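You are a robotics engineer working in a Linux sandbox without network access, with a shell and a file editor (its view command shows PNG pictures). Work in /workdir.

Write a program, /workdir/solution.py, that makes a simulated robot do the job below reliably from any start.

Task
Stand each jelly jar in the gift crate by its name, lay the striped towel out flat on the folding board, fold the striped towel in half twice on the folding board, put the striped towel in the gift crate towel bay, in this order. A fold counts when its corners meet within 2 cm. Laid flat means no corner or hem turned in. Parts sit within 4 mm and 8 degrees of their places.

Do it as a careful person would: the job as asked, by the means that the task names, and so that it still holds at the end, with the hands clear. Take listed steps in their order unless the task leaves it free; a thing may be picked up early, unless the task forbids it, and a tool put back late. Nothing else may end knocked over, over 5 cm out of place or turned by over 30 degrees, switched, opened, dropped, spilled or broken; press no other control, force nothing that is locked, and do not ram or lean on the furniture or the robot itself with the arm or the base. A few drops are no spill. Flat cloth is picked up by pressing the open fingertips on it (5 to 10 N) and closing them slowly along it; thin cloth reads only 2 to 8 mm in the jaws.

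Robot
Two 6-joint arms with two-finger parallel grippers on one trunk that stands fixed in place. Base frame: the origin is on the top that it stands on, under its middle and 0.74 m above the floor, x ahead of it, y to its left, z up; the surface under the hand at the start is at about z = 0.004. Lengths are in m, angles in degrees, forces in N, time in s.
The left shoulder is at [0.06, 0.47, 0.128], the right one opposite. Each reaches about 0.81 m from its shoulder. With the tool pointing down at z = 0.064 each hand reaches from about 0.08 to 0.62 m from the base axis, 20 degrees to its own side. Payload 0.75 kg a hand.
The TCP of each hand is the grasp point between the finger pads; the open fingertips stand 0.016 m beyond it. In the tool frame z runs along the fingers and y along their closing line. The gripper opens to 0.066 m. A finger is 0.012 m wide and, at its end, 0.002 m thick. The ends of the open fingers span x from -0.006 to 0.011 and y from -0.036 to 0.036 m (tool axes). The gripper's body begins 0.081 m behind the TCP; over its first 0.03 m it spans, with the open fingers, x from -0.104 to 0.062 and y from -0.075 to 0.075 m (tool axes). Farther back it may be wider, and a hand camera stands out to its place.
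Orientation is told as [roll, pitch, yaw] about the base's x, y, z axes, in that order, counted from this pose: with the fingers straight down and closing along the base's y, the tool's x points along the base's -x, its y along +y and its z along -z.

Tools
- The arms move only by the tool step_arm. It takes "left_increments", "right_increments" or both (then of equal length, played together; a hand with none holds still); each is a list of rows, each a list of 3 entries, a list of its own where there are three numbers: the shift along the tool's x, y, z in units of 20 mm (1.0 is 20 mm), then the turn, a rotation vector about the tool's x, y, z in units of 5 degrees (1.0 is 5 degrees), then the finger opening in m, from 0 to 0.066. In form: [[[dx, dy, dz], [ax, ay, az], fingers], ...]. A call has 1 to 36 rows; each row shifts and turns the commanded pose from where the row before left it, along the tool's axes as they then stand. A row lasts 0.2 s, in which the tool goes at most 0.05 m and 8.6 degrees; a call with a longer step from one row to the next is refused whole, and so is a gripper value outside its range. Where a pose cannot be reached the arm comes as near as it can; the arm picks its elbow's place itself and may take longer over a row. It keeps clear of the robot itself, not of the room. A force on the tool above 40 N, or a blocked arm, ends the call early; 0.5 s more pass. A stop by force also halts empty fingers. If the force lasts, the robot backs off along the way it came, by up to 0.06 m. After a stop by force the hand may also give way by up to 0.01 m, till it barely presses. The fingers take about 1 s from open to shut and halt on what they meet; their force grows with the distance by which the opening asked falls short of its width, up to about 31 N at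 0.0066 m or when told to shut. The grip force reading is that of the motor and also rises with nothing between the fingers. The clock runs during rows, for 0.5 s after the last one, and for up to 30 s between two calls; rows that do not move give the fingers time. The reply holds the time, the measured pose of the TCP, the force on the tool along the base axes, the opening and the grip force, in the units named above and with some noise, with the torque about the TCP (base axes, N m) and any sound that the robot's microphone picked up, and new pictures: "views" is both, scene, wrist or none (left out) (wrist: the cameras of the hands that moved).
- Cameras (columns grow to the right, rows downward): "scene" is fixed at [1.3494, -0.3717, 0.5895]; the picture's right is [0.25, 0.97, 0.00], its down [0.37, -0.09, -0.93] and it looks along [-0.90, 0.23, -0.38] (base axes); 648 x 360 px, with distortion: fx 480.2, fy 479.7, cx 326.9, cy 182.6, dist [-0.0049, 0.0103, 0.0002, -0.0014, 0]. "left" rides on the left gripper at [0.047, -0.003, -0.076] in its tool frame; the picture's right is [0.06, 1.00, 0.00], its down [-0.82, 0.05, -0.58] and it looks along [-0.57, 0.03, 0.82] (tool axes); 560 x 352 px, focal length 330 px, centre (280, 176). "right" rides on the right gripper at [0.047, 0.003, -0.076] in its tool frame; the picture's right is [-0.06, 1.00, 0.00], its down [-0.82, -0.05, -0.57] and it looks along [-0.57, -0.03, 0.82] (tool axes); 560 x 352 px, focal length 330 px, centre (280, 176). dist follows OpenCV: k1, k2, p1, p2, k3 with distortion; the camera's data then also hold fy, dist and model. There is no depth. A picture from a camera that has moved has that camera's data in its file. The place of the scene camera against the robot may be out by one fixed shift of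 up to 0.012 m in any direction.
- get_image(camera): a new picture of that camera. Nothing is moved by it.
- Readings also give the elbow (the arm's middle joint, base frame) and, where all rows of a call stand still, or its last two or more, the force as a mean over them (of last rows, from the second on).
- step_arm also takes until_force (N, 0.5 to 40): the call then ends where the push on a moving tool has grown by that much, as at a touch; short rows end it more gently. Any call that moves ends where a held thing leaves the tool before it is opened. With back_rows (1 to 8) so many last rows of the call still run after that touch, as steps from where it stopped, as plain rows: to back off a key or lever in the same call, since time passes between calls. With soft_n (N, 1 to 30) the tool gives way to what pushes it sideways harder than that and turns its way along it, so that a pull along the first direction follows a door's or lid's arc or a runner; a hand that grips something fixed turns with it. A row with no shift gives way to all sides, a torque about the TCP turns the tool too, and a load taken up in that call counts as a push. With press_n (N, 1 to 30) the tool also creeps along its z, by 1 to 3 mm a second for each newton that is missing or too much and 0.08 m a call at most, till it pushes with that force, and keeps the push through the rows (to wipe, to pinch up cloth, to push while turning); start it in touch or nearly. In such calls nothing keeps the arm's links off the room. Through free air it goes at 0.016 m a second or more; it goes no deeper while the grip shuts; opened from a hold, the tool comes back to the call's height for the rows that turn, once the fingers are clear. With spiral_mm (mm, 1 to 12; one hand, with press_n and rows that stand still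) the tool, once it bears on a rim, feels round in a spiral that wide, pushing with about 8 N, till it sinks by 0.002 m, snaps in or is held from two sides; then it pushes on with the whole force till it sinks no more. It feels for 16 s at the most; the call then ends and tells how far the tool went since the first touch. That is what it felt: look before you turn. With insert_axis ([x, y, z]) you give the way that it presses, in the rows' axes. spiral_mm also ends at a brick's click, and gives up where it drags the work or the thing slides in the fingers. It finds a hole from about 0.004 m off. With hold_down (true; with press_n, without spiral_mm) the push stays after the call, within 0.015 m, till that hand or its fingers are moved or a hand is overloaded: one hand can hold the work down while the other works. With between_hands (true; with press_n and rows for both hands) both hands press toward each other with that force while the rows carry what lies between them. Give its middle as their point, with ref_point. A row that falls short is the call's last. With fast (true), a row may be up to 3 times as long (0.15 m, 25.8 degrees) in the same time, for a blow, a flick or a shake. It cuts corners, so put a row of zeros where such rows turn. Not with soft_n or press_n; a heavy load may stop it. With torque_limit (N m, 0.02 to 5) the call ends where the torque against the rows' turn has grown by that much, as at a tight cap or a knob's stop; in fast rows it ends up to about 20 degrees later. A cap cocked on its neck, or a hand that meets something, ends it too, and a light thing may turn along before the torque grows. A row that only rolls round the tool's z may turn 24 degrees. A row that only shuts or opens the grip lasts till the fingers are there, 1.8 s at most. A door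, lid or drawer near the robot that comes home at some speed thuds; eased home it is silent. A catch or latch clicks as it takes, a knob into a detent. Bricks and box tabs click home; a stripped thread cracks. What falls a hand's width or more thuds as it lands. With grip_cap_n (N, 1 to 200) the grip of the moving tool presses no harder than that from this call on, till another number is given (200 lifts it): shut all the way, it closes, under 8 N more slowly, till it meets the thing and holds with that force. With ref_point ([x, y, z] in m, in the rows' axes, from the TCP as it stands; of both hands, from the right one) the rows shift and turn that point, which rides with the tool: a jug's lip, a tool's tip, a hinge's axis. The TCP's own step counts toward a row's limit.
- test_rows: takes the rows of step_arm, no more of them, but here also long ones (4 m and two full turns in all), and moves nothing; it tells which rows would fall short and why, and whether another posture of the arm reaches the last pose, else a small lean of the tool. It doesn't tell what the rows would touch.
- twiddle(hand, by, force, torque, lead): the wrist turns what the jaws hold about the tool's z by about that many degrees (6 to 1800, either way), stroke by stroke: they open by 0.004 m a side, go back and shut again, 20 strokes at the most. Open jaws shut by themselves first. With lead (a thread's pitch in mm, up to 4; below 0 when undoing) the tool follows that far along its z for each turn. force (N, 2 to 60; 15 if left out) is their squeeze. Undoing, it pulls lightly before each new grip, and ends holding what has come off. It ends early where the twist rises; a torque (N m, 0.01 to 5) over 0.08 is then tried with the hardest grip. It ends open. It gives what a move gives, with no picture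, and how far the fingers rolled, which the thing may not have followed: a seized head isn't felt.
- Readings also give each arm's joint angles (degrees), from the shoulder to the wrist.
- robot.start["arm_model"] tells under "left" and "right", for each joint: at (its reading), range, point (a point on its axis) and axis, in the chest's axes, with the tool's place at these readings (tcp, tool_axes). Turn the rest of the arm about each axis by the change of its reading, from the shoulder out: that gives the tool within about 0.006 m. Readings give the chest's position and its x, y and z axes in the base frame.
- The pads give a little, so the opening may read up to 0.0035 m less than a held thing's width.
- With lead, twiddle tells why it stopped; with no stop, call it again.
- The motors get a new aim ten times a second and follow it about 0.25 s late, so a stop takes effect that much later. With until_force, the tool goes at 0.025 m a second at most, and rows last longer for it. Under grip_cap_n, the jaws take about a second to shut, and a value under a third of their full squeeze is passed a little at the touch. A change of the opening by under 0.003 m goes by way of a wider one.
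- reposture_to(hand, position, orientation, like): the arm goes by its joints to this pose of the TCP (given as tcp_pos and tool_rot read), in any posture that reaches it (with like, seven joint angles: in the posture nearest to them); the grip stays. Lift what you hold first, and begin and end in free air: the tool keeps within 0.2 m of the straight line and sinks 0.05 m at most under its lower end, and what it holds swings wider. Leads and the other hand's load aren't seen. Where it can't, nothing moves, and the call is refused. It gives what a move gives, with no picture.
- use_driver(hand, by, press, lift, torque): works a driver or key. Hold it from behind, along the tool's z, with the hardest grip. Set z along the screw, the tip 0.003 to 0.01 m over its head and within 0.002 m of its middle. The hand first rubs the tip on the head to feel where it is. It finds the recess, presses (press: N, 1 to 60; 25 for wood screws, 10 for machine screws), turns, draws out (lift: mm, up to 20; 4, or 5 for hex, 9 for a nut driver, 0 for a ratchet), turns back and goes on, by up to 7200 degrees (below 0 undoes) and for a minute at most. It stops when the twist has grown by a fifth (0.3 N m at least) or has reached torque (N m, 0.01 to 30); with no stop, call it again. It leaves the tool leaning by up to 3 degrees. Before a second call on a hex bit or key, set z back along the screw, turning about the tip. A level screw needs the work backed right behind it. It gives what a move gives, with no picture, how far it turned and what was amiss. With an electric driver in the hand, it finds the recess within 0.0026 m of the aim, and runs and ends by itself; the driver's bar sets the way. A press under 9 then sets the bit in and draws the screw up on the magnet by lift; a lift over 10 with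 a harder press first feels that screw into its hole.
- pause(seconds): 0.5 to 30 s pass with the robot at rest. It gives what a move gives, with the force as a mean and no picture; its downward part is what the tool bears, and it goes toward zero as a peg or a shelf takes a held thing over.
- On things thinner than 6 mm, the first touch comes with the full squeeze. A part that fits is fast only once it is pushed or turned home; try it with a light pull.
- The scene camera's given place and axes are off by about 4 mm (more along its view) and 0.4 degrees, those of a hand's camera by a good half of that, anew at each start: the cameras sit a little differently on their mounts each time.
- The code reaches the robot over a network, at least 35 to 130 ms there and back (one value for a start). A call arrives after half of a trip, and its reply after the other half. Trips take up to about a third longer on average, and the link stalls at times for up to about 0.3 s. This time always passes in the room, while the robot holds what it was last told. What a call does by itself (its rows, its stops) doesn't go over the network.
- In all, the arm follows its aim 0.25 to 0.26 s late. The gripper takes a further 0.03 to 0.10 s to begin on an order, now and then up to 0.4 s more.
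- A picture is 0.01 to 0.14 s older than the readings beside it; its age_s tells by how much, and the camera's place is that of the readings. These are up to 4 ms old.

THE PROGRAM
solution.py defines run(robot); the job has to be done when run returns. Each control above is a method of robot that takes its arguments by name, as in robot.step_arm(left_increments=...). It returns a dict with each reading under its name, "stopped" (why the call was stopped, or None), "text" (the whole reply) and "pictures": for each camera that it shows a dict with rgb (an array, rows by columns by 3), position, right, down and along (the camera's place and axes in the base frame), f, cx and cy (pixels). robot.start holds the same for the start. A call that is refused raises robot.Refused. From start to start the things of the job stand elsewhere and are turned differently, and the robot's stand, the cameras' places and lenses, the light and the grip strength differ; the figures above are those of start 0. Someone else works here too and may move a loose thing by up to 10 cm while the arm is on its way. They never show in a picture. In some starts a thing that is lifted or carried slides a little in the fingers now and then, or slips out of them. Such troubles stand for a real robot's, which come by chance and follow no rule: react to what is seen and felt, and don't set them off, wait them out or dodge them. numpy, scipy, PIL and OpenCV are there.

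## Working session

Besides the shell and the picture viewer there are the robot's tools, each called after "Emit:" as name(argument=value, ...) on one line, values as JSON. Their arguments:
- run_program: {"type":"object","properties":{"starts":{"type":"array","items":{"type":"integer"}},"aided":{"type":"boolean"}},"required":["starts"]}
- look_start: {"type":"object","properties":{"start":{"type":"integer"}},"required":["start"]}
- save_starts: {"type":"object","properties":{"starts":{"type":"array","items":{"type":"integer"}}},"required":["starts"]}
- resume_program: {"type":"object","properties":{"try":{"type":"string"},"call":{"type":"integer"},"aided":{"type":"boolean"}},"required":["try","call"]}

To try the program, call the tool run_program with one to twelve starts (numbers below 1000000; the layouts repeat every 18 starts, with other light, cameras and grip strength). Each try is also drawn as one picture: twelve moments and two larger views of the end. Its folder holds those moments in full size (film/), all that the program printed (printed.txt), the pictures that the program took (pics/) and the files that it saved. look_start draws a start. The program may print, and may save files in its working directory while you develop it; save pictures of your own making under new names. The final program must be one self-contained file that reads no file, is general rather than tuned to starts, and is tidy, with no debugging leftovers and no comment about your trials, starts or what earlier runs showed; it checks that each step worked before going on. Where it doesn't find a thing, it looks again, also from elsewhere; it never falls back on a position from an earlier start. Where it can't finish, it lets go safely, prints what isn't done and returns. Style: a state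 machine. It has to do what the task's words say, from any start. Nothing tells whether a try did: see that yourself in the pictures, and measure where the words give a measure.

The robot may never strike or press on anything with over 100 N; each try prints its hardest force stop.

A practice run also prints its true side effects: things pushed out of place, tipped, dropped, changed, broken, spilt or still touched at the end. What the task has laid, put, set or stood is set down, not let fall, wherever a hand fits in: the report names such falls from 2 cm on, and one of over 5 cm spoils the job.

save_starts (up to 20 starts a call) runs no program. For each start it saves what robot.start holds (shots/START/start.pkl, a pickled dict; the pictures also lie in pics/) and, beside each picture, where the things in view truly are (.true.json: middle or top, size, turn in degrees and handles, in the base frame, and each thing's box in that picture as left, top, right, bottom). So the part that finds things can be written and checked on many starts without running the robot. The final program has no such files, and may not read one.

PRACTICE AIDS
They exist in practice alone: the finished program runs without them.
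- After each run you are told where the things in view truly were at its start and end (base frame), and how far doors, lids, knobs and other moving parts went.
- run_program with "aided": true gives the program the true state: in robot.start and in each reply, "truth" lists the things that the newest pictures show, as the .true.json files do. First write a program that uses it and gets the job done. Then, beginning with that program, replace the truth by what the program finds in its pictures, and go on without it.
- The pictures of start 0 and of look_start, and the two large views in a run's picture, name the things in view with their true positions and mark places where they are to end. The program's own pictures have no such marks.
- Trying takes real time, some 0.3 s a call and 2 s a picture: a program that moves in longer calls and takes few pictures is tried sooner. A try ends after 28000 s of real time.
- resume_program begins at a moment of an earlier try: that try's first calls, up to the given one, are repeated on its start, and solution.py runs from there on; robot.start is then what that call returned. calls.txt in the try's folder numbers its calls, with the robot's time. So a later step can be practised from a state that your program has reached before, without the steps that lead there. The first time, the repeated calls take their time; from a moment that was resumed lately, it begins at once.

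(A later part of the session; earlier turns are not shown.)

View /workdir/tmp/m.png

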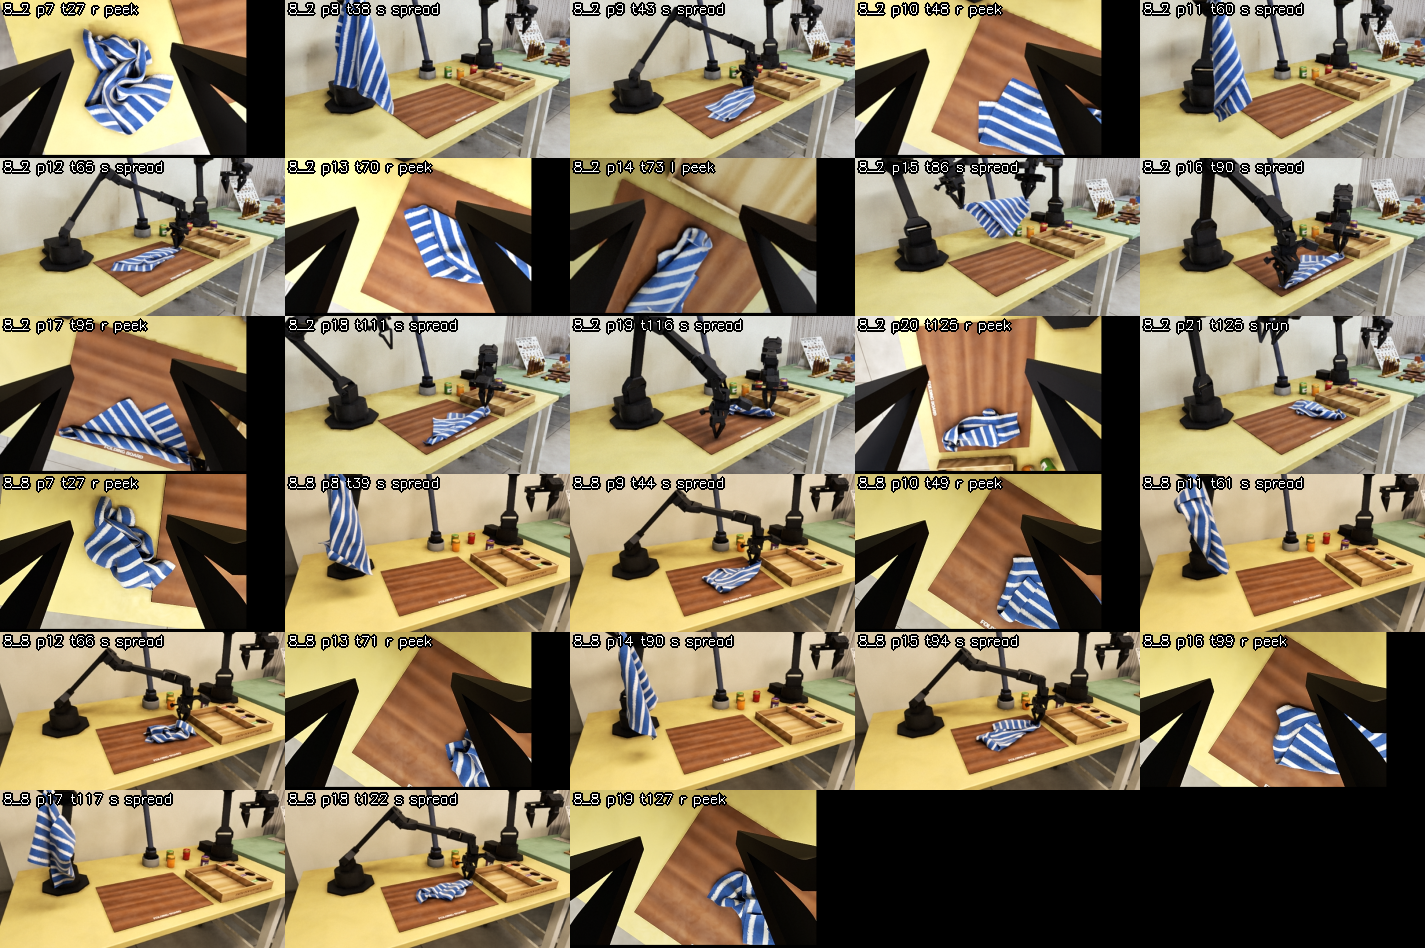

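```bash
cd /workdir; ls; ls dev dev/parts runs; wc -l dev/parts/* dev/*.py
```

```text
dev
pics
runs
shots
solution.py
start0
tmp
dev:
__pycache__
build.py
cal0.py
cal1.py
cal2.py
cal3.py
col0.py
common.py
core.py
debug.py
e1.py
e2.py
fr0.py
kin0.py
lib0.py
mont.py
parts
show.py
t0.py
t1.py
t2.py

dev/parts:
00_head.py
10_geometry.py
20_arm.py
30_board.py
40_outline.py

runs:
002_start1
003_start0
004_start0
005_start1
005_start2
005_start24
005_start3
007_start1
007_start14
007_start17
007_start2
007_start4
007_start8
008_start1
008_start14
008_start17
008_start2
008_start4
008_start8
   23 dev/parts/00_head.py
  145 dev/parts/10_geometry.py
  194 dev/parts/20_arm.py
   94 dev/parts/30_board.py
   66 dev/parts/40_outline.py
   10 dev/build.py
   58 dev/cal0.py
   31 dev/cal1.py
   27 dev/cal2.py
   22 dev/cal3.py
   16 dev/col0.py
   87 dev/common.py
  530 dev/core.py
   54 dev/debug.py
   31 dev/e1.py
    6 dev/e2.py
   20 dev/fr0.py
   34 dev/kin0.py
   59 dev/lib0.py
   18 dev/mont.py
   18 dev/show.py
   14 dev/t0.py
   20 dev/t1.py
   50 dev/t2.py
 1627 total
```

```bash
cd /workdir/dev; cat parts/00_head.py parts/10_geometry.py parts/20_arm.py
```

```text
"""Pack the gift crate: stand the jars by their names, spread the towel, fold it twice, put it in the bay.

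Lengths are in m and angles in degrees, in the base frame. A hand's pose is the true place of the
middle of its fingertips with the tool's axes; the readings are corrected by joint offsets that are
measured on the folding board at the start.
"""
from collections import namedtuple

import cv2
import numpy as np
from scipy import ndimage
from scipy.optimize import least_squares
from scipy.spatial.transform import Rotation

OPEN, SHUT = 0.066, 0.0
FINGERTIP = 0.016                       # beyond the TCP
BOARD_HALF = np.array([0.158, 0.203])
BOARD_TOP = 0.004
UP = np.array([0.0, 0.0, 1.0])


class Trouble(Exception):
    """A step did not work; the message says what was seen or felt."""
# ---------------------------------------------------------------- geometry

FINGERS_DOWN = np.diag([-1.0, 1.0, -1.0])
Pose = namedtuple("Pose", "at axes")


def turn(axis, degrees):
    """Rotation matrix about base axis 0, 1 or 2."""
    c, s = np.cos(np.radians(degrees)), np.sin(np.radians(degrees))
    i, j = (axis + 1) % 3, (axis + 2) % 3
    matrix = np.eye(3)
    matrix[i, i], matrix[i, j], matrix[j, i], matrix[j, j] = c, -s, s, c
    return matrix


def spin(degrees):
    """Rotation matrix of a rotation vector."""
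    return Rotation.from_rotvec(degrees, degrees=True).as_matrix()


def spin_between(first, second):
    """Rotation vector that takes the first axes to the second, told in the first."""
    return Rotation.from_matrix(first.T @ second).as_rotvec(degrees=True)


def tool_axes(yaw, lean=0.0):
    """Fingers down with the camera looking toward `yaw`, leaned that way about their closing line."""
    return turn(2, yaw) @ turn(1, -lean) @ FINGERS_DOWN


def heading(vector):
    return np.degrees(np.arctan2(vector[1], vector[0]))


def toward(degrees):
    return np.array([np.cos(np.radians(degrees)), np.sin(np.radians(degrees))])


def wrap(degrees, period=360.0):
    return (degrees + period / 2) % period - period / 2


def length(vector):
    return np.linalg.norm(vector, axis=-1)


def unit(vector):
    return vector / np.maximum(length(vector), 1e-12)[..., None]


def at_height(points, z):
    points = np.asarray(points, float)[..., :2]
    return np.concatenate([points, np.full(points.shape[:-1] + (1,), z)], axis=-1)


class Frame(namedtuple("Frame", "centre yaw")):
    """Place and turn of a thing on the table."""

    def place(self, local):
        return self.centre + np.asarray(local, float) @ turn(2, self.yaw)[:2, :2].T

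    def local(self, points):
        return (np.asarray(points, float)[..., :2] - self.centre) @ turn(2, self.yaw)[:2, :2]

    def corners(self, half):
        return self.place(np.array([[-1, -1], [1, -1], [1, 1], [-1, 1]]) * half)


class Grid:
    """A raster over the table: rows run along x, columns along y."""

    def __init__(self, centre, half, cell):
        count = np.round(np.broadcast_to(half, 2) / cell).astype(int)
        self.origin, self.cell, self.shape = np.asarray(centre[:2]) - count * cell, cell, tuple(2 * count + 1)

    def points(self):
        return self.place(np.moveaxis(np.indices(self.shape), 0, -1))

    def place(self, index):
        return self.origin + np.asarray(index) * self.cell

    def index(self, points):
        return (np.asarray(points)[..., :2] - self.origin) / self.cell

    def read(self, raster, points):
        index = np.moveaxis(self.index(points), -1, 0)
        return ndimage.map_coordinates(raster.astype(np.float32), index, order=1)


class View:
    """A picture with the camera that took it. `axes` holds right, down and along as columns."""

    def __init__(self, picture):
        self.rgb = np.asarray(picture["rgb"], np.uint8)
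        self.at = np.array(picture["position"], float)
        axes = np.array([picture["right"], picture["down"], picture["along"]], float).T
        self.axes = Rotation.from_matrix(axes).as_matrix()
        self.focal = np.array([picture["f"], picture.get("fy", picture["f"])], float)
        self.middle = np.array([picture["cx"], picture["cy"]], float) - 0.5
        self.distortion = np.array(picture.get("dist", np.zeros(5)), float)

    def project(self, points):
        """Pixels (column, row) of points; far outside the picture for points behind the camera."""
        seen = (np.asarray(points) - self.at) @ self.axes
        depth = np.maximum(seen[..., 2], 1e-6)
        x, y = np.clip(seen[..., 0] / depth, -2, 2), np.clip(seen[..., 1] / depth, -2, 2)
        k1, k2, p1, p2, k3 = self.distortion
        r2 = np.minimum(x * x + y * y, 1.0)
        radial = 1 + r2 * (k1 + r2 * (k2 + r2 * k3))
        bent = np.stack([x * radial + 2 * p1 * x * y + p2 * (r2 + 2 * x * x),
                         y * radial + p1 * (r2 + 2 * y * y) + 2 * p2 * x * y], axis=-1)
        return np.where(seen[..., 2:] > 0.005, bent * self.focal + self.middle, -1e4)

    def sights(self, pixels):
        """Directions of pixels in the camera's own axes."""
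        flat = (np.asarray(pixels, float) - self.middle) / self.focal
        if self.distortion.any() and flat.size:
            flat = cv2.undistortPoints(flat.reshape(-1, 1, 2), np.eye(3), self.distortion).reshape(flat.shape)
        return at_height(flat, 1.0)

    def on_level(self, pixels, z):
        rays = self.sights(pixels) @ self.axes.T
        return (self.at + rays * (z - self.at[2]) / np.minimum(rays[..., 2:], -1e-6))[..., :2]

    def colours(self, pixels):
        """Colours at a two-dimensional array of pixels; black outside the picture."""
        return cv2.remap(self.rgb.astype(np.float32), pixels.astype(np.float32), None, cv2.INTER_LINEAR)

    def from_above(self, grid, z):
        return self.colours(self.project(at_height(grid.points(), z)))


def hsv(rgb):
    """Hue in degrees, saturation and brightness from 0 to 1."""
    return np.moveaxis(cv2.cvtColor(np.float32(rgb) / 255, cv2.COLOR_RGB2HSV), -1, 0)


def is_board(rgb):
    hue, saturation, brightness = hsv(rgb)
    return (hue > 10) & (hue < 32) & (saturation > 0.3) & (brightness > 0.2)


def is_table(rgb):
    hue, saturation, brightness = hsv(rgb)
    return (hue > 38) & (hue < 70) & (saturation > 0.14) & (brightness > 0.35)
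# ---------------------------------------------------------------- arms

Goal = namedtuple("Goal", "at axes opening", defaults=(None, None, None))    # None: stays as it is


class Arm:
    """Kinematics, calibration and state of one arm."""

    UPPER_ARM = np.array([0.06, 0.0, 0.30])
    FOREARM = 0.30
    HAND = 0.1997 + FINGERTIP
    WRIST_TO_TOOL = turn(1, 90)
    CAMERA_AT = np.array([0.047, 0.0, -0.076 - FINGERTIP])
    CAMERA_PITCH = 35.0

    def __init__(self, name, start):
        model = start["arm_model"][name]
        self.name = name
        self.side = 1.0 if name == "left" else -1.0
        self.senses = np.array([-self.side, 1, 1, -self.side, 1, -self.side])
        self.shoulder = np.add(start["chest position"], model["point"][1])
        self.limits = np.delete(model["range"], 2, axis=0)
        self.errors = np.zeros(12)      # joint offsets, then the camera's turn and shift on its mount
        self.opening = OPEN
        self.take_readings(start)
        self.aim = self.reading         # the commanded pose, in the readings' terms
        self.goal = self.pose           # where the last move was to end, in true terms

    def take_readings(self, reply):
        axes = Rotation.from_euler("xyz", reply[self.name + "_tool_rot"], degrees=True).as_matrix() @ FINGERS_DOWN
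        self.reading = Pose(np.array(reply[self.name + "_tcp_pos"]) + FINGERTIP * axes[:, 2], axes)
        self.joints = np.delete(reply[self.name + "_joint angles"], 2)
        self.width = reply[self.name + "_grip_width"]
        self.force = np.array(reply[self.name + "_ft_force"])

    def forward(self, joints):
        q = joints * self.senses
        upper = turn(2, q[0]) @ turn(1, q[1])
        lower = upper @ turn(1, q[2] - 90)
        hand = lower @ turn(0, q[3]) @ turn(1, q[4]) @ turn(0, q[5])
        at = self.shoulder + upper @ self.UPPER_ARM + self.FOREARM * lower[:, 0] + self.HAND * hand[:, 0]
        return Pose(at, hand @ self.WRIST_TO_TOOL)

    def inverse(self, pose):
        """Joint angles for a pose, with the arm stretched toward it where it is out of reach."""
        wrist = pose.at - self.HAND * pose.axes[:, 2] - self.shoulder
        span, upper = length(wrist), length(self.UPPER_ARM)
        rise = np.degrees(np.arcsin(wrist[2] / span))
        at_shoulder, at_wrist = (np.degrees(np.arccos(np.clip((a * a + span * span - b * b) / (2 * a * span), -1, 1)))
                                 for a, b in ((upper, self.FOREARM), (self.FOREARM, upper)))
        shoulder = heading(self.UPPER_ARM[::2]) - rise - at_shoulder
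        slope = at_wrist - rise
        hand = (turn(2, heading(wrist)) @ turn(1, slope)).T @ pose.axes @ self.WRIST_TO_TOOL.T
        wrist_joints = np.degrees([np.arctan2(hand[1, 0], -hand[2, 0]), np.arccos(np.clip(hand[0, 0], -1, 1)),
                                   np.arctan2(hand[0, 1], hand[0, 2])])
        return np.array([heading(wrist), shoulder, slope + 90 - shoulder, *wrist_joints]) * self.senses

    def offset_by(self, pose, joints, offsets):
        """The pose, carried along with the hand as the joints turn by the offsets."""
        before, after = self.forward(joints), self.forward(joints + offsets)
        change = after.axes @ before.axes.T
        return Pose(after.at + change @ (pose.at - before.at), change @ pose.axes)

    @property
    def pose(self):
        return self.offset_by(self.reading, self.joints, self.errors[:6])

    def as_read(self, pose):
        return self.offset_by(pose, self.inverse(pose), -self.errors[:6])

    def camera(self, told, joints, errors):
        """True pose of the hand camera from the one that came with its picture."""
        at, axes = self.offset_by(told, joints, errors[:6])
        return Pose(at + axes @ errors[9:], axes @ spin(errors[6:9]))

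    def reaches(self, pose):
        """Whether the arm gets there with room to spare, short of a stretched elbow or a straight wrist."""
        joints = self.inverse(pose) - self.errors[:6]
        inside = (joints > self.limits[:, 0] + 4) & (joints < self.limits[:, 1] - 4)
        return inside.all() and joints[2] > 32 and joints[4] > 15 and abs(joints[3]) < 100

    def leaned(self, at, yaw, least=0.0, most=60.0):
        """The most upright pose at this place and yaw that the arm reaches, or None."""
        for lean in np.arange(least, most + 1, 2.0):
            pose = Pose(np.array(at, float), tool_axes(yaw, lean))
            if self.reaches(pose):
                return pose
        return None

    def bearing(self, point):
        return heading(np.asarray(point)[:2] - self.shoulder[:2])

    def viewpoint(self, target, yaw, lean, distance):
        """The pose in which the camera looks at the target from that distance."""
        sight = tool_axes(yaw, lean + self.CAMERA_PITCH)[:, 2]
        axes = tool_axes(yaw, lean)
        return Pose(target - distance * sight - axes @ self.CAMERA_AT, axes)

    def rows_to(self, goal, count):
        """`count` rows of step_arm along the straight line to the goal."""
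        start, opening = self.goal, self.opening
        turning = spin_between(start.axes, goal.axes)
        left_over = self.as_read(start)
        lag = self.aim.at - left_over.at, spin_between(left_over.axes, self.aim.axes)
        rows = []
        for share in np.arange(1, count + 1) / count:
            at, axes = self.as_read(Pose(start.at + share * (goal.at - start.at), start.axes @ spin(share * turning)))
            aim = Pose(at + (1 - share) * lag[0], axes @ spin((1 - share) * lag[1]))
            shift = aim.at - self.aim.at - FINGERTIP * (aim.axes[:, 2] - self.aim.axes[:, 2])
            self.opening = goal.opening if goal.opening > opening else opening + share * (goal.opening - opening)
            rows.append([(shift @ self.aim.axes / 0.02).tolist(), (spin_between(self.aim.axes, aim.axes) / 5).tolist(),
                         float(np.clip(self.opening, SHUT, OPEN))])
            self.aim = aim
        self.goal = Pose(goal.at, goal.axes)
        return rows

    def complete(self, goal):
        goal = Goal(*goal)
        return Goal(self.goal.at if goal.at is None else np.array(goal.at, float),
                    self.goal.axes if goal.axes is None else goal.axes,
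                    self.opening if goal.opening is None else goal.opening)

    def rows_needed(self, goal, speed):
        """Rows that keep a move within the speed and within what a row may do."""
        end = self.as_read(goal)
        angle = length(spin_between(self.aim.axes, end.axes))
        way = length(end.at - self.aim.at) + FINGERTIP * np.radians(angle)
        return int(np.ceil(max(way / min(0.2 * speed, 0.045), angle / 7.8, 1e-3)))


class Rig:
    """Both arms and the cameras, in true terms."""

    MOST_ROWS = 36

    def __init__(self, robot):
        self.robot = robot
        self.left, self.right = Arm("left", robot.start), Arm("right", robot.start)
        self.arms = (self.left, self.right)
        self.scene_errors = np.zeros(6)     # the scene camera's turn and shift

    def other(self, arm):
        return self.right if arm is self.left else self.left

    def move(self, paths, speed=0.2, least_rows=1, rest=0, **options):
        """Take each arm through its goals, in step with the other. Returns why it was stopped, or None."""
        rows = {arm: [] for arm in paths}
        for leg in zip(*paths.values()):
            goals = {arm: arm.complete(goal) for arm, goal in zip(paths, leg)}
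            count = max(least_rows, *(arm.rows_needed(goal, speed) for arm, goal in goals.items()))
            for arm, goal in goals.items():
                rows[arm] += arm.rows_to(goal, count)
        for arm in paths:
            rows[arm] += [[[0, 0, 0], [0, 0, 0], rows[arm][-1][2]]] * rest
        for first in range(0, max(map(len, rows.values())), self.MOST_ROWS):
            call = {arm.name + "_increments": rows[arm][first:first + self.MOST_ROWS] for arm in paths}
            reply = self.robot.step_arm(**call, views="none", **options)
            for arm in self.arms:
                arm.take_readings(reply)
            if reply["stopped"] or "press_n" in options:
                for arm in paths:
                    arm.aim, arm.goal = arm.reading, arm.pose
            if reply["stopped"]:
                return reply["stopped"]
        return None

    def go(self, arm, *goals, **options):
        return self.move({arm: goals}, **options)

    def settle(self, arms, within=0.0015, tries=3):
        """Make up for sag and friction until the readings agree with the last goals."""
        for _ in range(tries):
            off = [arm for arm in arms if length(arm.pose.at - arm.goal.at) > within
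                   or length(spin_between(arm.pose.axes, arm.goal.axes)) > 600 * within]
            if not off:
                return
            for arm in off:
                arm.aim = arm.reading
            self.move({arm: [Goal()] for arm in off})

    def look(self, arm=None):
        """A new picture from an arm's camera, or from the scene camera."""
        name = arm.name if arm else "scene"
        view = View(self.robot.get_image(camera=name)["pictures"][name])
        view.arm, view.told = arm, Pose(view.at, view.axes)
        view.joints = arm.joints if arm else None
        view.at, view.axes = self.camera(view, arm.errors if arm else self.scene_errors)
        return view

    @staticmethod
    def camera(view, errors):
        if view.arm:
            return view.arm.camera(view.told, view.joints, errors)
        return Pose(view.told.at + errors[3:], view.told.axes @ spin(errors[:3]))
```

```bash
cd /workdir/dev; cat parts/30_board.py parts/40_outline.py
```

```text
# ---------------------------------------------------------------- the board, and calibration on it

def find_board(view):
    """Rough place of the board: the brown rectangle with table around it. None if it is not seen."""
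    grid = Grid((0.25, 0.0), (0.45, 0.8), 0.005)
    above = view.from_above(grid, BOARD_TOP)
    brown = is_board(above).astype(np.float32)
    patch = Grid((0, 0), 0.3, grid.cell).points()
    best = (0.45, None)
    for yaw in range(-45, 46, 3):
        beyond = (abs(Frame(np.zeros(2), yaw).local(patch)) - BOARD_HALF).max(axis=-1)
        inside, rim = beyond < 0, (beyond > 0) & (beyond < 0.03)
        score = cv2.filter2D(brown, -1, np.float32(inside / inside.sum() - 0.5 * rim / rim.sum()),
                             borderType=cv2.BORDER_CONSTANT)
        if score.max() > best[0]:
            best = (score.max(), Frame(grid.place(np.unravel_index(score.argmax(), score.shape)), yaw))
    return best[1]


def board_edge_points(view, board, search):
    """Where brown turns to yellow within `search` pixels of the board's edges.

    Gives the sight of each such point, the edge that it belongs to and that edge's height: an edge
    that faces the camera shows its foot.
    """
    corners = board.corners(BOARD_HALF)
    steps = np.arange(-search - 5, search + 5.1, 0.5)
    pixels, edges, heights = [np.zeros((0, 2))], [], []
    for edge in range(4):
        start, end = corners[edge], corners[(edge + 1) % 4]
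        along = unit(end - start)
        outward = np.array([along[1], -along[0]])
        beyond = (view.at[:2] - start) @ outward
        if view.arm and beyond > 0.55 * view.at[2]:
            continue        # seen this flatly, the edge may be hidden by what stands beside the board
        z = 0.0 if beyond > 0 else BOARD_TOP
        line = start + np.linspace(0.03, 0.97, 40)[:, None] * (end - start)
        here, ahead, outside = (view.project(at_height(line + 0.001 * d, z)) for d in (0, along, outward))
        across = unit(ahead - here)[:, ::-1] * [1, -1]
        across *= np.sign((across * (outside - here)).sum(axis=1))[:, None]
        tracks = here[:, None] + steps[:, None] * across[:, None]
        colours = np.mean([view.colours(tracks + k * unit(ahead - here)[:, None]) for k in (-1, 0, 1)], axis=0)
        brown, yellow = (ndimage.minimum_filter1d(test(colours), 4, axis=1) for test in (is_board, is_table))
        greenness = colours[..., 1] / (colours[..., 0] + 1)
        for i, crossing in enumerate(brown[:, :-16] & yellow[:, 16:]):
            found = np.flatnonzero(crossing)
            if len(found) == 0 or np.ptp(found) > 16:
                continue
            first = int(np.median(found))
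            ramp = greenness[i, first:first + 17]
            share = np.clip((ramp - ramp[:3].mean()) / max(ramp[-3:].mean() - ramp[:3].mean(), 1e-3), 0, 1)
            pixels.append([here[i] + (steps[first] + 0.5 * ((1 - share).sum() - 0.5)) * across[i]])
            edges.append(edge)
            heights.append(z)
    return view.sights(np.concatenate(pixels)), np.array(edges, int), np.array(heights)


def calibrate(rig, views, board):
    """Fit the arms' and cameras' errors and the board's place to the board's edges in the views.

    Returns the board and, for each view, the number of edge points that agree with the fit.
    """
    arm_spread = [1.5, 0.7, 0.7, 3.0, 2.0, 3.0] + [0.25] * 3 + [0.002] * 3
    spread = np.array(2 * arm_spread + [0.5] * 3 + [0.008] * 3 + [0.03, 0.03, 3.0])
    part = {rig.left: slice(0, 12), rig.right: slice(12, 24), None: slice(24, 30)}

    def board_of(x):
        return Frame(board.centre + x[30:32], board.yaw + x[32])

    def misses(x, view, points):
        sights, edges, heights = points
        at, axes = rig.camera(view, x[part[view.arm]])
        corners = board_of(x).corners(BOARD_HALF)
        start, end = (np.column_stack([corners[k % 4], heights]) - at for k in (edges, edges + 1))
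        normal = np.cross(start, end) @ axes
        return view.focal[0] * (normal * sights).sum(axis=1) / length(normal[:, :2])

    x = np.zeros(33)
    for search, tolerance in ((60, 6.0), (20, 2.0), (6, 1.0)):
        found = [board_edge_points(view, board_of(x), search if view.arm else min(search, 15)) for view in views]

        def residuals(scaled):
            pixels = np.concatenate([misses(scaled * spread, *pair) for pair in zip(views, found)]) / tolerance
            return np.concatenate([0.35 * np.sign(pixels) * np.sqrt(np.log1p(pixels ** 2)), scaled])

        x = least_squares(residuals, x / spread, max_nfev=12).x * spread
        for view in views:
            view.at, view.axes = rig.camera(view, x[part[view.arm]])
    for arm in rig.arms:
        goal = arm.as_read(arm.goal)
        arm.errors = x[part[arm]]
        arm.goal = arm.offset_by(goal, arm.inverse(goal), arm.errors[:6])
    rig.scene_errors = x[part[None]]
    return board_of(x), [int((abs(misses(x, *pair)) < 2).sum()) for pair in zip(views, found)]
# ---------------------------------------------------------------- seeing the towel

Tip = namedtuple("Tip", "at inward angle")      # a point of the outline that sticks out


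def disc(radius):
    return np.uint8(length(np.moveaxis(np.indices((2 * radius + 1,) * 2), 0, -1) - radius) <= radius + 0.3)


def finger_mask(views):
    """The pixels that the open fingers cover: those that are dark in all these views of one hand."""
    dark = np.max([view.rgb.max(axis=2) for view in views], axis=0) < 95
    return cv2.dilate(cv2.morphologyEx(np.uint8(dark), cv2.MORPH_OPEN, disc(2)), disc(5)) > 0


class Outline:
    """The towel as seen from above, from one or more views. Where views overlap, the first counts."""

    def __init__(self, views, centre, half=0.35, z=BOARD_TOP + 0.002, cell=0.001):
        self.grid = Grid(centre, half, cell)
        self.rgb = np.zeros(self.grid.shape + (3,), np.float32)
        self.seen = np.zeros(self.grid.shape, bool)
        for view in views:
            pixels = view.project(at_height(self.grid.points(), z)).astype(np.float32)
            free = np.pad(np.ones(np.subtract(view.rgb.shape[:2], 4), np.uint8), 2)
            if view.arm:
                free[view.arm.fingers] = 0
            new = (cv2.remap(free, pixels, None, cv2.INTER_NEAREST) > 0) & ~self.seen
            self.rgb[new] = view.colours(pixels)[new]
            self.seen |= new
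        red, green, blue = np.moveaxis(self.rgb + 4, -1, 0)
        self.blue = self.seen & (blue > 1.25 * red) & (blue > 1.05 * green) & (blue > 35)
        self.blue = cv2.morphologyEx(np.uint8(self.blue), cv2.MORPH_OPEN, disc(1)) > 0
        white = self.seen & (blue > 0.76 * red) & (blue > 70)
        near_blue = ndimage.distance_transform_edt(~self.blue) * cell < 0.012
        cloth = np.uint8(self.blue | (white & near_blue))
        cloth = cv2.morphologyEx(cloth, cv2.MORPH_CLOSE, disc(round(0.003 / cell)))
        parts, count = ndimage.label(cloth)
        self.mask = np.zeros(self.grid.shape, bool)
        if count:
            self.mask = ndimage.binary_fill_holes(parts == 1 + np.bincount(parts[self.blue], minlength=2)[1:].argmax())
        self.area = self.mask.sum() * cell ** 2
        self.points = self.grid.place(np.argwhere(self.mask))
        self.hidden = ndimage.distance_transform_edt(self.seen) * cell     # distance to what is not seen

    def border(self):
        """The outline's points in order, and whether each is a true edge rather than the end of the view."""
        contours, _ = cv2.findContours(np.uint8(self.mask), cv2.RETR_EXTERNAL, cv2.CHAIN_APPROX_NONE)
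        index = max(contours, key=len)[:, 0, ::-1]
        return self.grid.place(index), self.hidden[tuple(index.T)] > 0.004

    def tips(self, radius=0.03):
        """The corners of the outline, sharpest first."""
        if self.area < 0.001:
            return []
        points, true_edge = self.border()
        kernel = disc(round(radius / self.grid.cell)).astype(np.float32)
        cover = cv2.filter2D(np.float32(self.mask | ~self.seen), -1, kernel / kernel.sum())
        angles = 360 * self.grid.read(cover, points)
        sharpest = ndimage.minimum_filter1d(angles, round(1.6 * radius / self.grid.cell), mode="wrap")
        tips = []
        for i in sorted(np.flatnonzero((angles == sharpest) & (angles < 150) & true_edge), key=angles.__getitem__):
            if all(length(points[i] - tip.at) > 0.02 for tip in tips):
                around = self.points[length(self.points - points[i]) < 1.3 * radius]
                tips.append(Tip(points[i], unit(around.mean(axis=0) - points[i]), angles[i]))
        return tips
```

```bash
cd /workdir/dev; cat build.py debug.py common.py e2.py show.py
```

```text
"""build.py [exp]: concatenates parts into solution.py; with an experiment file it adds the debug wrapper."""
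import glob,sys,os
D=os.path.dirname(os.path.abspath(__file__))
def core(): return "\n\n".join(open(f).read() for f in sorted(glob.glob(D+'/parts/*.py')))
if __name__=='__main__':
    s=core(); open(D+'/core.py','w').write(s)
    if len(sys.argv)>1 and sys.argv[1]!='final':
        s+="\n\n"+open(D+'/debug.py').read()+"\n\n"+open(D+'/'+sys.argv[1]).read()
    if len(sys.argv)>1:
        compile(s,'solution.py','exec'); open(D+'/../solution.py','w').write(s); print(len(s.splitlines()),'lines')
import pickle as _pickle, time as _time, traceback as _tb, sys as _sys
np.set_printoptions(precision=4,suppress=True,linewidth=200)
_F=open('dbg.txt','w')
def dbg(*a):
    _F.write(' '.join(str(x) for x in a)+'\n'); _F.flush()
class Spy:
    def __init__(s,robot):
        s._r=robot; s.start=robot.start; s.Refused=robot.Refused; s.n=0; s.t=0; s.truth={}; s.log=[]; s.views=[]; s._take(robot.start)
    def _take(s,r):
        for t in r.get('truth',[]) or []: s.truth[t['name']]=t
        s.t=r.get('time',s.t)
    def __getattr__(s,name):
        f=getattr(s._r,name)
        def g(**kw):
            r=f(**kw); s.n+=1; s._take(r); s.last=r
            fr=_sys._getframe(1); names=[]
            while fr and len(names)<3:
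                if fr.f_code.co_name not in('move','go','look','<dictcomp>','<genexpr>','_look'): names.append(fr.f_code.co_name)
                fr=fr.f_back
            s.where='<'.join(names)
            if name=='get_image':
                t=s.truth.get('striped towel',{}) if r.get('truth') else {}
                dbg('#%d t%.0f PIC%d'%(s.n,s.t,len(s.views)),kw['camera'],s.where,t.get('own_corners',''),t.get('lies_open',''),t.get('top_z',''))
            else:
                hs=[h for h in('left','right') if h+'_increments' in kw or kw.get('hand')==h]
                dbg('#%d t%.0f'%(s.n,s.t),s.where,{k:v for k,v in kw.items() if 'incr' not in k and k!='views'} or '',*['%s%d %s %s F%s w%s'%(h[0].upper(),len(kw.get(h+'_increments',[])),r[h+'_tcp_pos'],r[h+'_tool_rot'],r[h+'_ft_force'],r[h+'_grip_width']) for h in hs],r['stopped'] or '',*[l for l in r['text'].split('\n') if not l.startswith(('time','left_','right_','chest','left joints','right joints')) and l!=r['stopped']])
            s.log.append({k:v for k,v in r.items() if k not in('pictures','text')})
            return r
        return g
_look0=Rig.look
def _look(self,arm=None,*a,**k):
    v=_look0(self,arm,*a,**k); r=self.robot
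    r.views.append(dict(n=r.n,t=r.t,where=r.where,cam=arm.name if arm else 'scene',png=cv2.imencode('.png',v.rgb)[1],view={k:(tuple(x) if k=='told' else x) for k,x in v.__dict__.items() if k not in('rgb','arm') and not k.startswith('_')},
        truth={t['name']:t for t in r.last.get('truth',[]) or []},poses={x.name:(*x.pose,x.width) for x in self.arms},errors={x.name:x.errors for x in self.arms}))
    return v
Rig.look=_look
def harness(fn):
    def run(robot):
        s=Spy(robot); t0=_time.time()
        try: fn(s)
        except Exception as e:
            dbg(_tb.format_exc()); print('EXC',repr(e))
        finally:
            dbg('real time',round(_time.time()-t0))
            _pickle.dump(dict(views=s.views,log=s.log,start={k:v for k,v in robot.start.items() if k!='pictures'}),open('dump.pkl','wb'))
    return run
def draw(o,name,pts=(),tips=True):
    im=np.uint8(o.rgb[...,::-1]).copy()
    cs,_=cv2.findContours(np.uint8(o.mask),cv2.RETR_EXTERNAL,cv2.CHAIN_APPROX_NONE); cv2.drawContours(im,cs,-1,(0,255,0),1)
    px=lambda p:tuple(int(round(x)) for x in o.grid.index(p)[::-1])
    for t in (o.tips() if tips else []):
        cv2.line(im,px(t.at),px(t.at+0.025*t.inward),(0,0,255),2); cv2.putText(im,'%d'%t.angle,px(t.at-0.015*t.inward),0,0.5,(255,0,255),2)
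    for p in pts: cv2.circle(im,px(np.asarray(p)),5,(0,255,255),2)
    cv2.imwrite('o_%s.png'%name,im)
def survey(rig):
    scene=rig.look(); board=find_board(scene); views=[scene]
    L,R=rig.left,rig.right
    home={a:Goal([0.33,a.side*0.36,0.25],tool_axes(-a.side*30),OPEN) for a in rig.arms}
    rig.move({a:[home[a]] for a in rig.arms},speed=0.25)
    for arm,plan in((L,[(-105,0,.35,.1),(-75,15,.35,0),(-60,0,.42,.1)]),(R,[(-15,-25,.35,0),(90,15,.35,-.05),(150,-35,.35,-.05)])):
        for yaw,lean,dist,dy in plan:
            rig.go(arm,arm.viewpoint(at_height(board.place([0,dy]),BOARD_TOP),yaw,lean,dist),speed=0.25,rest=1); views.append(rig.look(arm))
        rig.go(arm,home[arm],speed=0.25)
        arm.fingers=finger_mask(views[-3:])
    board,n=calibrate(rig,views,board)
    dbg('board',board,n,L.errors,R.errors)
    return board,home
def true_corners(rig):
    return np.array(rig.robot.truth['striped towel']['own_corners'])
def peek(rig,arm,xy,dist=0.3,yaw=None,z=0.006,half=0.3):
    yaw=arm.bearing(xy) if yaw is None else yaw
    for lean in range(-35,40,5):
        p=arm.viewpoint(at_height(xy,z),yaw,lean,dist)
        if arm.reaches(p) and length(p.at[:2]-arm.shoulder[:2])>0.13: break
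    rig.go(arm,(*p,OPEN),rest=1,speed=0.25); v=rig.look(arm); o=Outline([v],xy,half,z); o.view=v
    draw(o,'%02d'%(len(rig.robot.views)-1),true_corners(rig)); return o
def pinch(rig,targets,opening=0.035,force=7,pics=False,mode='press',depth=0.01,rows=6):
    """targets {arm:(xy,yaw,z)}"""
    P={a:G(a,[*t[0],t[2]],t[1]) for a,t in targets.items()}
    rig.move({a:[(p.at+0.06*UP,G(a,p.at+0.06*UP,targets[a][1]).axes,opening),(p.at+0.02*UP,p.axes)] for a,p in P.items()})
    rig.settle(list(P),0.002,2)
    if mode=='press':
        rig.move({a:[(p.at+0.004*UP,)] for a,p in P.items()},speed=0.05)
        rig.move({a:[Goal()] for a in P},least_rows=4,press_n=force)
        kw=dict(press_n=force)
    else:
        rig.move({a:[(p.at-depth*UP,)] for a,p in P.items()},speed=0.04); kw={}
    if pics: [rig.look(a) for a in P]
    dbg('pressed',[((a.pose.at-p.at)*1000,a.force) for a,p in P.items()])
    if rig.move({a:[Goal(opening=SHUT)] for a in P},least_rows=rows,rest=2,**kw): rig.move({a:[Goal(opening=SHUT)] for a in P},rest=2)
    dbg('pinched',[((a.pose.at-p.at)*1000,a.width,round(np.degrees(np.arccos(-p.axes[2,2])))) for a,p in P.items()])
    if pics: [rig.look(a) for a in P]
    return all(a.width>0.0006 for a in P)
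def G(arm,at,yaw,least=0):
    p=arm.leaned(at,yaw,least,75)
    if p is None: raise Trouble('unreachable %s %s %s'%(arm.name,at,yaw))
    return p
def nearest_yaw(arm,tip,period=180):
    b=arm.bearing(tip.at); return b+wrap(heading(tip.inward)-b,period)
def release(rig,arms,opening=0.035):
    rig.move({a:[(None,None,opening)] for a in arms},rest=2)
    rig.move({a:[(a.goal.at+0.07*UP,)] for a in arms})
def spread(rig,board,home,mode='press'):
    L,R=rig.arms; bx,by=board.centre; robot=rig.robot
    m=np.array(robot.truth['striped towel']['centre']); o=peek(rig,R,m[:2],0.3,z=0.01)
    yl=by+0.18
    for it in range(4):
        C=true_corners(rig)
        if it==0: tip=min(o.tips(),key=lambda t:length(C[[0,2],:2]-t.at).min())
        if not pinch(rig,{R:(tip.at+0.025*tip.inward,nearest_yaw(R,tip),0.002)},mode=mode):
            release(rig,[R]); o=peek(rig,R,tip.at); tip=min(o.tips(),key=lambda t:length(t.at-tip.at)); continue
        p=R.pose.at; x=bx-0.03
        rig.go(R,(p+0.06*UP,),G(R,[x+0.04,yl-0.47,0.25],20,20),G(R,[x+0.04,yl-0.50,0.42],20,50),rest=2,speed=0.25); rig.look()
        rig.go(R,G(R,[x+0.03,yl-0.38,0.36],30,40),G(R,[x+0.02,yl-0.2,0.23],50,20),G(R,[x,yl-0.03,0.06],65),G(R,[x,yl,0.012],65)); rig.look()
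        A=R.pose.at[:2]; release(rig,[R])
        o=peek(rig,R,np.array([x+0.03,yl-0.33]),0.33)
        tip=max(o.tips(),key=lambda t:length(t.at-A)); C=true_corners(rig)
        dbg('span',length(tip.at-A),length(C[:,:2]-tip.at),length(C[:,:2]-A))
        if length(tip.at-A)<0.35: continue
        ol=peek(rig,L,A,0.25); ta=min(ol.tips(),key=lambda t:length(t.at-A))
        if pinch(rig,{R:(tip.at+0.025*tip.inward,nearest_yaw(R,tip),0.002),L:(ta.at+0.025*ta.inward,nearest_yaw(L,ta),0.004)},mode=mode): break
        release(rig,rig.arms); rig.go(L,home[L]); o=peek(rig,R,tip.at); tip=min(o.tips(),key=lambda t:length(t.at-tip.at))
    else: raise Trouble('no diagonal')
    x0=bx-0.08
    rig.move({L:[(L.pose.at+0.05*UP,),G(L,[x0,yl,0.24],-80,20)],R:[(R.pose.at+0.05*UP,),G(R,[x0+0.03,yl-0.34,0.24],80,20)]}); rig.settle(rig.arms,0.003,1)
    rig.move({R:[G(R,[x0+0.03,yl-0.365,0.24],80,20)]},rest=2); rig.look()
    rig.move({a:[G(a,[x+dx,y,z],-a.side*70,0) for x,z in((x0,0.19),(x0+0.06,0.15),(x0+0.14,0.08),(x0+0.19,0.012))] for a,y,dx in((L,yl,0),(R,yl-0.365,0.03))}); rig.look()
    release(rig,[R])
    for it in range(3):
        o=peek(rig,R,np.array([x0+0.06,yl-0.22]),0.38,yaw=20); C=true_corners(rig)
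        want=L.pose.at[:2]+[-0.19,-0.245]
        tip=min(o.tips(),key=lambda t:length(t.at-want)); dbg('apex',tip,length(tip.at-want),length(C[:,:2]-tip.at),length(C-L.pose.at))
        if pinch(rig,{R:(tip.at+0.025*tip.inward,nearest_yaw(R,tip),0.004)},mode=mode): break
        release(rig,[R])
    else: raise Trouble('no apex')
    yl=by+0.16
    rig.move({L:[(L.pose.at+0.05*UP,),G(L,[bx-0.13,yl,0.30],-60,20)],R:[(R.pose.at+0.05*UP,),G(R,[bx-0.13,yl-0.27,0.30],60,20)]}); rig.settle(rig.arms,0.003,1)
    rig.move({R:[G(R,[bx-0.13,yl-0.29,0.30],60,20)]},rest=2); rig.look()
    rig.move({a:[G(a,[x,y,z],-a.side*50,0) for x,z in((bx-0.14,0.25),(bx-0.08,0.21),(bx+0.02,0.12),(bx+0.105,0.03),(bx+0.11,0.01))] for a,y in((L,yl),(R,yl-0.29))}); rig.look()
    release(rig,rig.arms); rig.go(L,home[L])
    return peek(rig,R,board.centre,0.45,yaw=90)
exec(open('/workdir/dev/common.py').read())
@harness
def run(robot):
    rig=Rig(robot); L,R=rig.left,rig.right
    board,home=survey(rig)
    spread(rig,board,home,'depth'); rig.look()
"""show.py run_start [pics a-b or list] [cols] [scale] [cam]"""
import sys,glob,pickle,cv2,numpy as np
from mont import montage
def load(name):
    r,s=name.split('_'); return pickle.load(open(glob.glob('/workdir/runs/%03d_*start%s/dump.pkl'%(int(r),s))[0],'rb'))
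def rgb(v): return cv2.imdecode(v['png'],1)
if __name__=='__main__':
    ims=[];lab=[]
    for name in sys.argv[1].split(','):
        V=load(name)['views']; idx=[]
        for p in (sys.argv[2] if len(sys.argv)>2 else '7:').split(','):
            if ':' in p: a,b=p.split(':'); idx+=list(range(len(V)))[slice(int(a) if a else None,int(b) if b else None)]
            elif p.lstrip('-').isdigit(): idx+=[int(p)%len(V)] if int(p)<len(V) else []
            else: idx+=[i for i,v in enumerate(V) if p in v['where']]
        for i in idx:
            if len(sys.argv)>5 and V[i]['cam'] not in sys.argv[5]: continue
            ims.append(rgb(V[i])[...,::-1]); lab.append('%s p%d t%.0f %s %s'%(name,i,V[i]['t'],V[i]['cam'][0],V[i]['where'].split('<')[0]))
    montage(ims,int(sys.argv[3]) if len(sys.argv)>3 else 4,labels=lab,scale=float(sys.argv[4]) if len(sys.argv)>4 else 0.55)
```

```bash
cd /workdir; ls shots/0 shots/0/pics; cat shots/0/pics/*scene*.true.json | head -150; cat dev/mont.py
```

```text
shots/0:
pics
start.pkl

shots/0/pics:
000_left.json
000_left.png
000_left.true.json
000_right.json
000_right.png
000_right.true.json
000_scene.json
000_scene.png
000_scene.true.json
{"time_s": 0.0, "things": [{"name": "cherry jelly jar", "centre": [0.158, 0.366, 0.032], "size": [0.044, 0.044, 0.064], "yaw": 126.0, "tilt": 0, "foot_top_z": [0.0, 0.064], "box": [455, 171, 472, 189]}, {"name": "peach jelly jar", "centre": [0.076, 0.221, 0.032], "size": [0.044, 0.044, 0.064], "yaw": 45.0, "tilt": 0, "foot_top_z": [0.0, 0.064], "box": [400, 166, 415, 190]}, {"name": "grape jelly jar", "centre": [0.002, 0.319, 0.032], "size": [0.044, 0.044, 0.064], "yaw": 115.0, "tilt": 0, "foot_top_z": [0.0, 0.064], "box": [419, 156, 433, 179]}, {"name": "mint jelly jar", "centre": [0.161, 0.205, 0.032],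 "size": [0.044, 0.044, 0.064], "yaw": 68.0, "tilt": 0, "foot_top_z": [0.0, 0.064], "box": [406, 176, 423, 195]}, {"name": "striped towel", "centre": [0.313, -0.366, 0.02], "corners": [[0.209, -0.391, 0.017], [0.334, -0.453, 0.016], [0.384, -0.316, 0.011], [0.318, -0.275, 0.009]], "top_z": 0.052, "own_corners": [[0.209, -0.391, 0.017], [0.257, -0.363, 0.001], [0.318, -0.275, 0.009], [0.277, -0.421, 0.001]], "lies_open": 0.23, "box": [181, 218, 258, 263]}, {"name": "folding board", "top": [0.31, -0.095, 0.004], "size": [0.406, 0.316], "yaw": 90.0}, {"name": "gift crate towel bay", "top": [0.345, 0.242, 0.006], "size": [0.188, 0.248], "yaw": 90.0}, {"name": "gift crate", "centre": [0.345, 0.29, 0.021], "size": [0.296, 0.26, 0.042], "yaw": 90.0, "tilt": 0, "foot_top_z": [0.0, 0.042], "box": [401, 185, 554, 254]}]}import cv2,glob,sys,numpy as np,os
def montage(ims,cols=2,out='/workdir/tmp/m.png',labels=None,scale=1.0):
    h=max(i.shape[0] for i in ims); w=max(i.shape[1] for i in ims)
    L=[]
    for k,i in enumerate(ims):
        c=np.zeros((h,w,3),np.uint8); c[:i.shape[0],:i.shape[1]]=i if i.ndim==3 else i[...,None]
        if scale!=1: c=cv2.resize(c,None,fx=scale,fy=scale,interpolation=cv2.INTER_AREA if scale<1 else cv2.INTER_CUBIC)
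        if labels: cv2.putText(c,labels[k],(3,13),0,0.45,(0,0,0),3); cv2.putText(c,labels[k],(3,13),0,0.45,(255,255,255),1)
        L.append(c)
    while len(L)%cols: L.append(L[0]*0)
    cv2.imwrite(out,np.vstack([np.hstack(L[i:i+cols]) for i in range(0,len(L),cols)]))
if __name__=='__main__':
    run=glob.glob('/workdir/runs/%s*'%sys.argv[1])[0]
    pat=sys.argv[2] if len(sys.argv)>2 else ''
    a=int(sys.argv[3]) if len(sys.argv)>3 else 1; b=int(sys.argv[4]) if len(sys.argv)>4 else 99999
    cols=int(sys.argv[5]) if len(sys.argv)>5 else 3; sc=float(sys.argv[6]) if len(sys.argv)>6 else 0.7
    fs=[f for f in sorted(glob.glob(run+'/pics/*.png')) if pat in os.path.basename(f) and a<=int(os.path.basename(f).split('_')[0])<=b]
    montage([cv2.imread(f) for f in fs],cols,labels=[os.path.basename(f)[:-4] for f in fs],scale=sc); print(len(fs))
```

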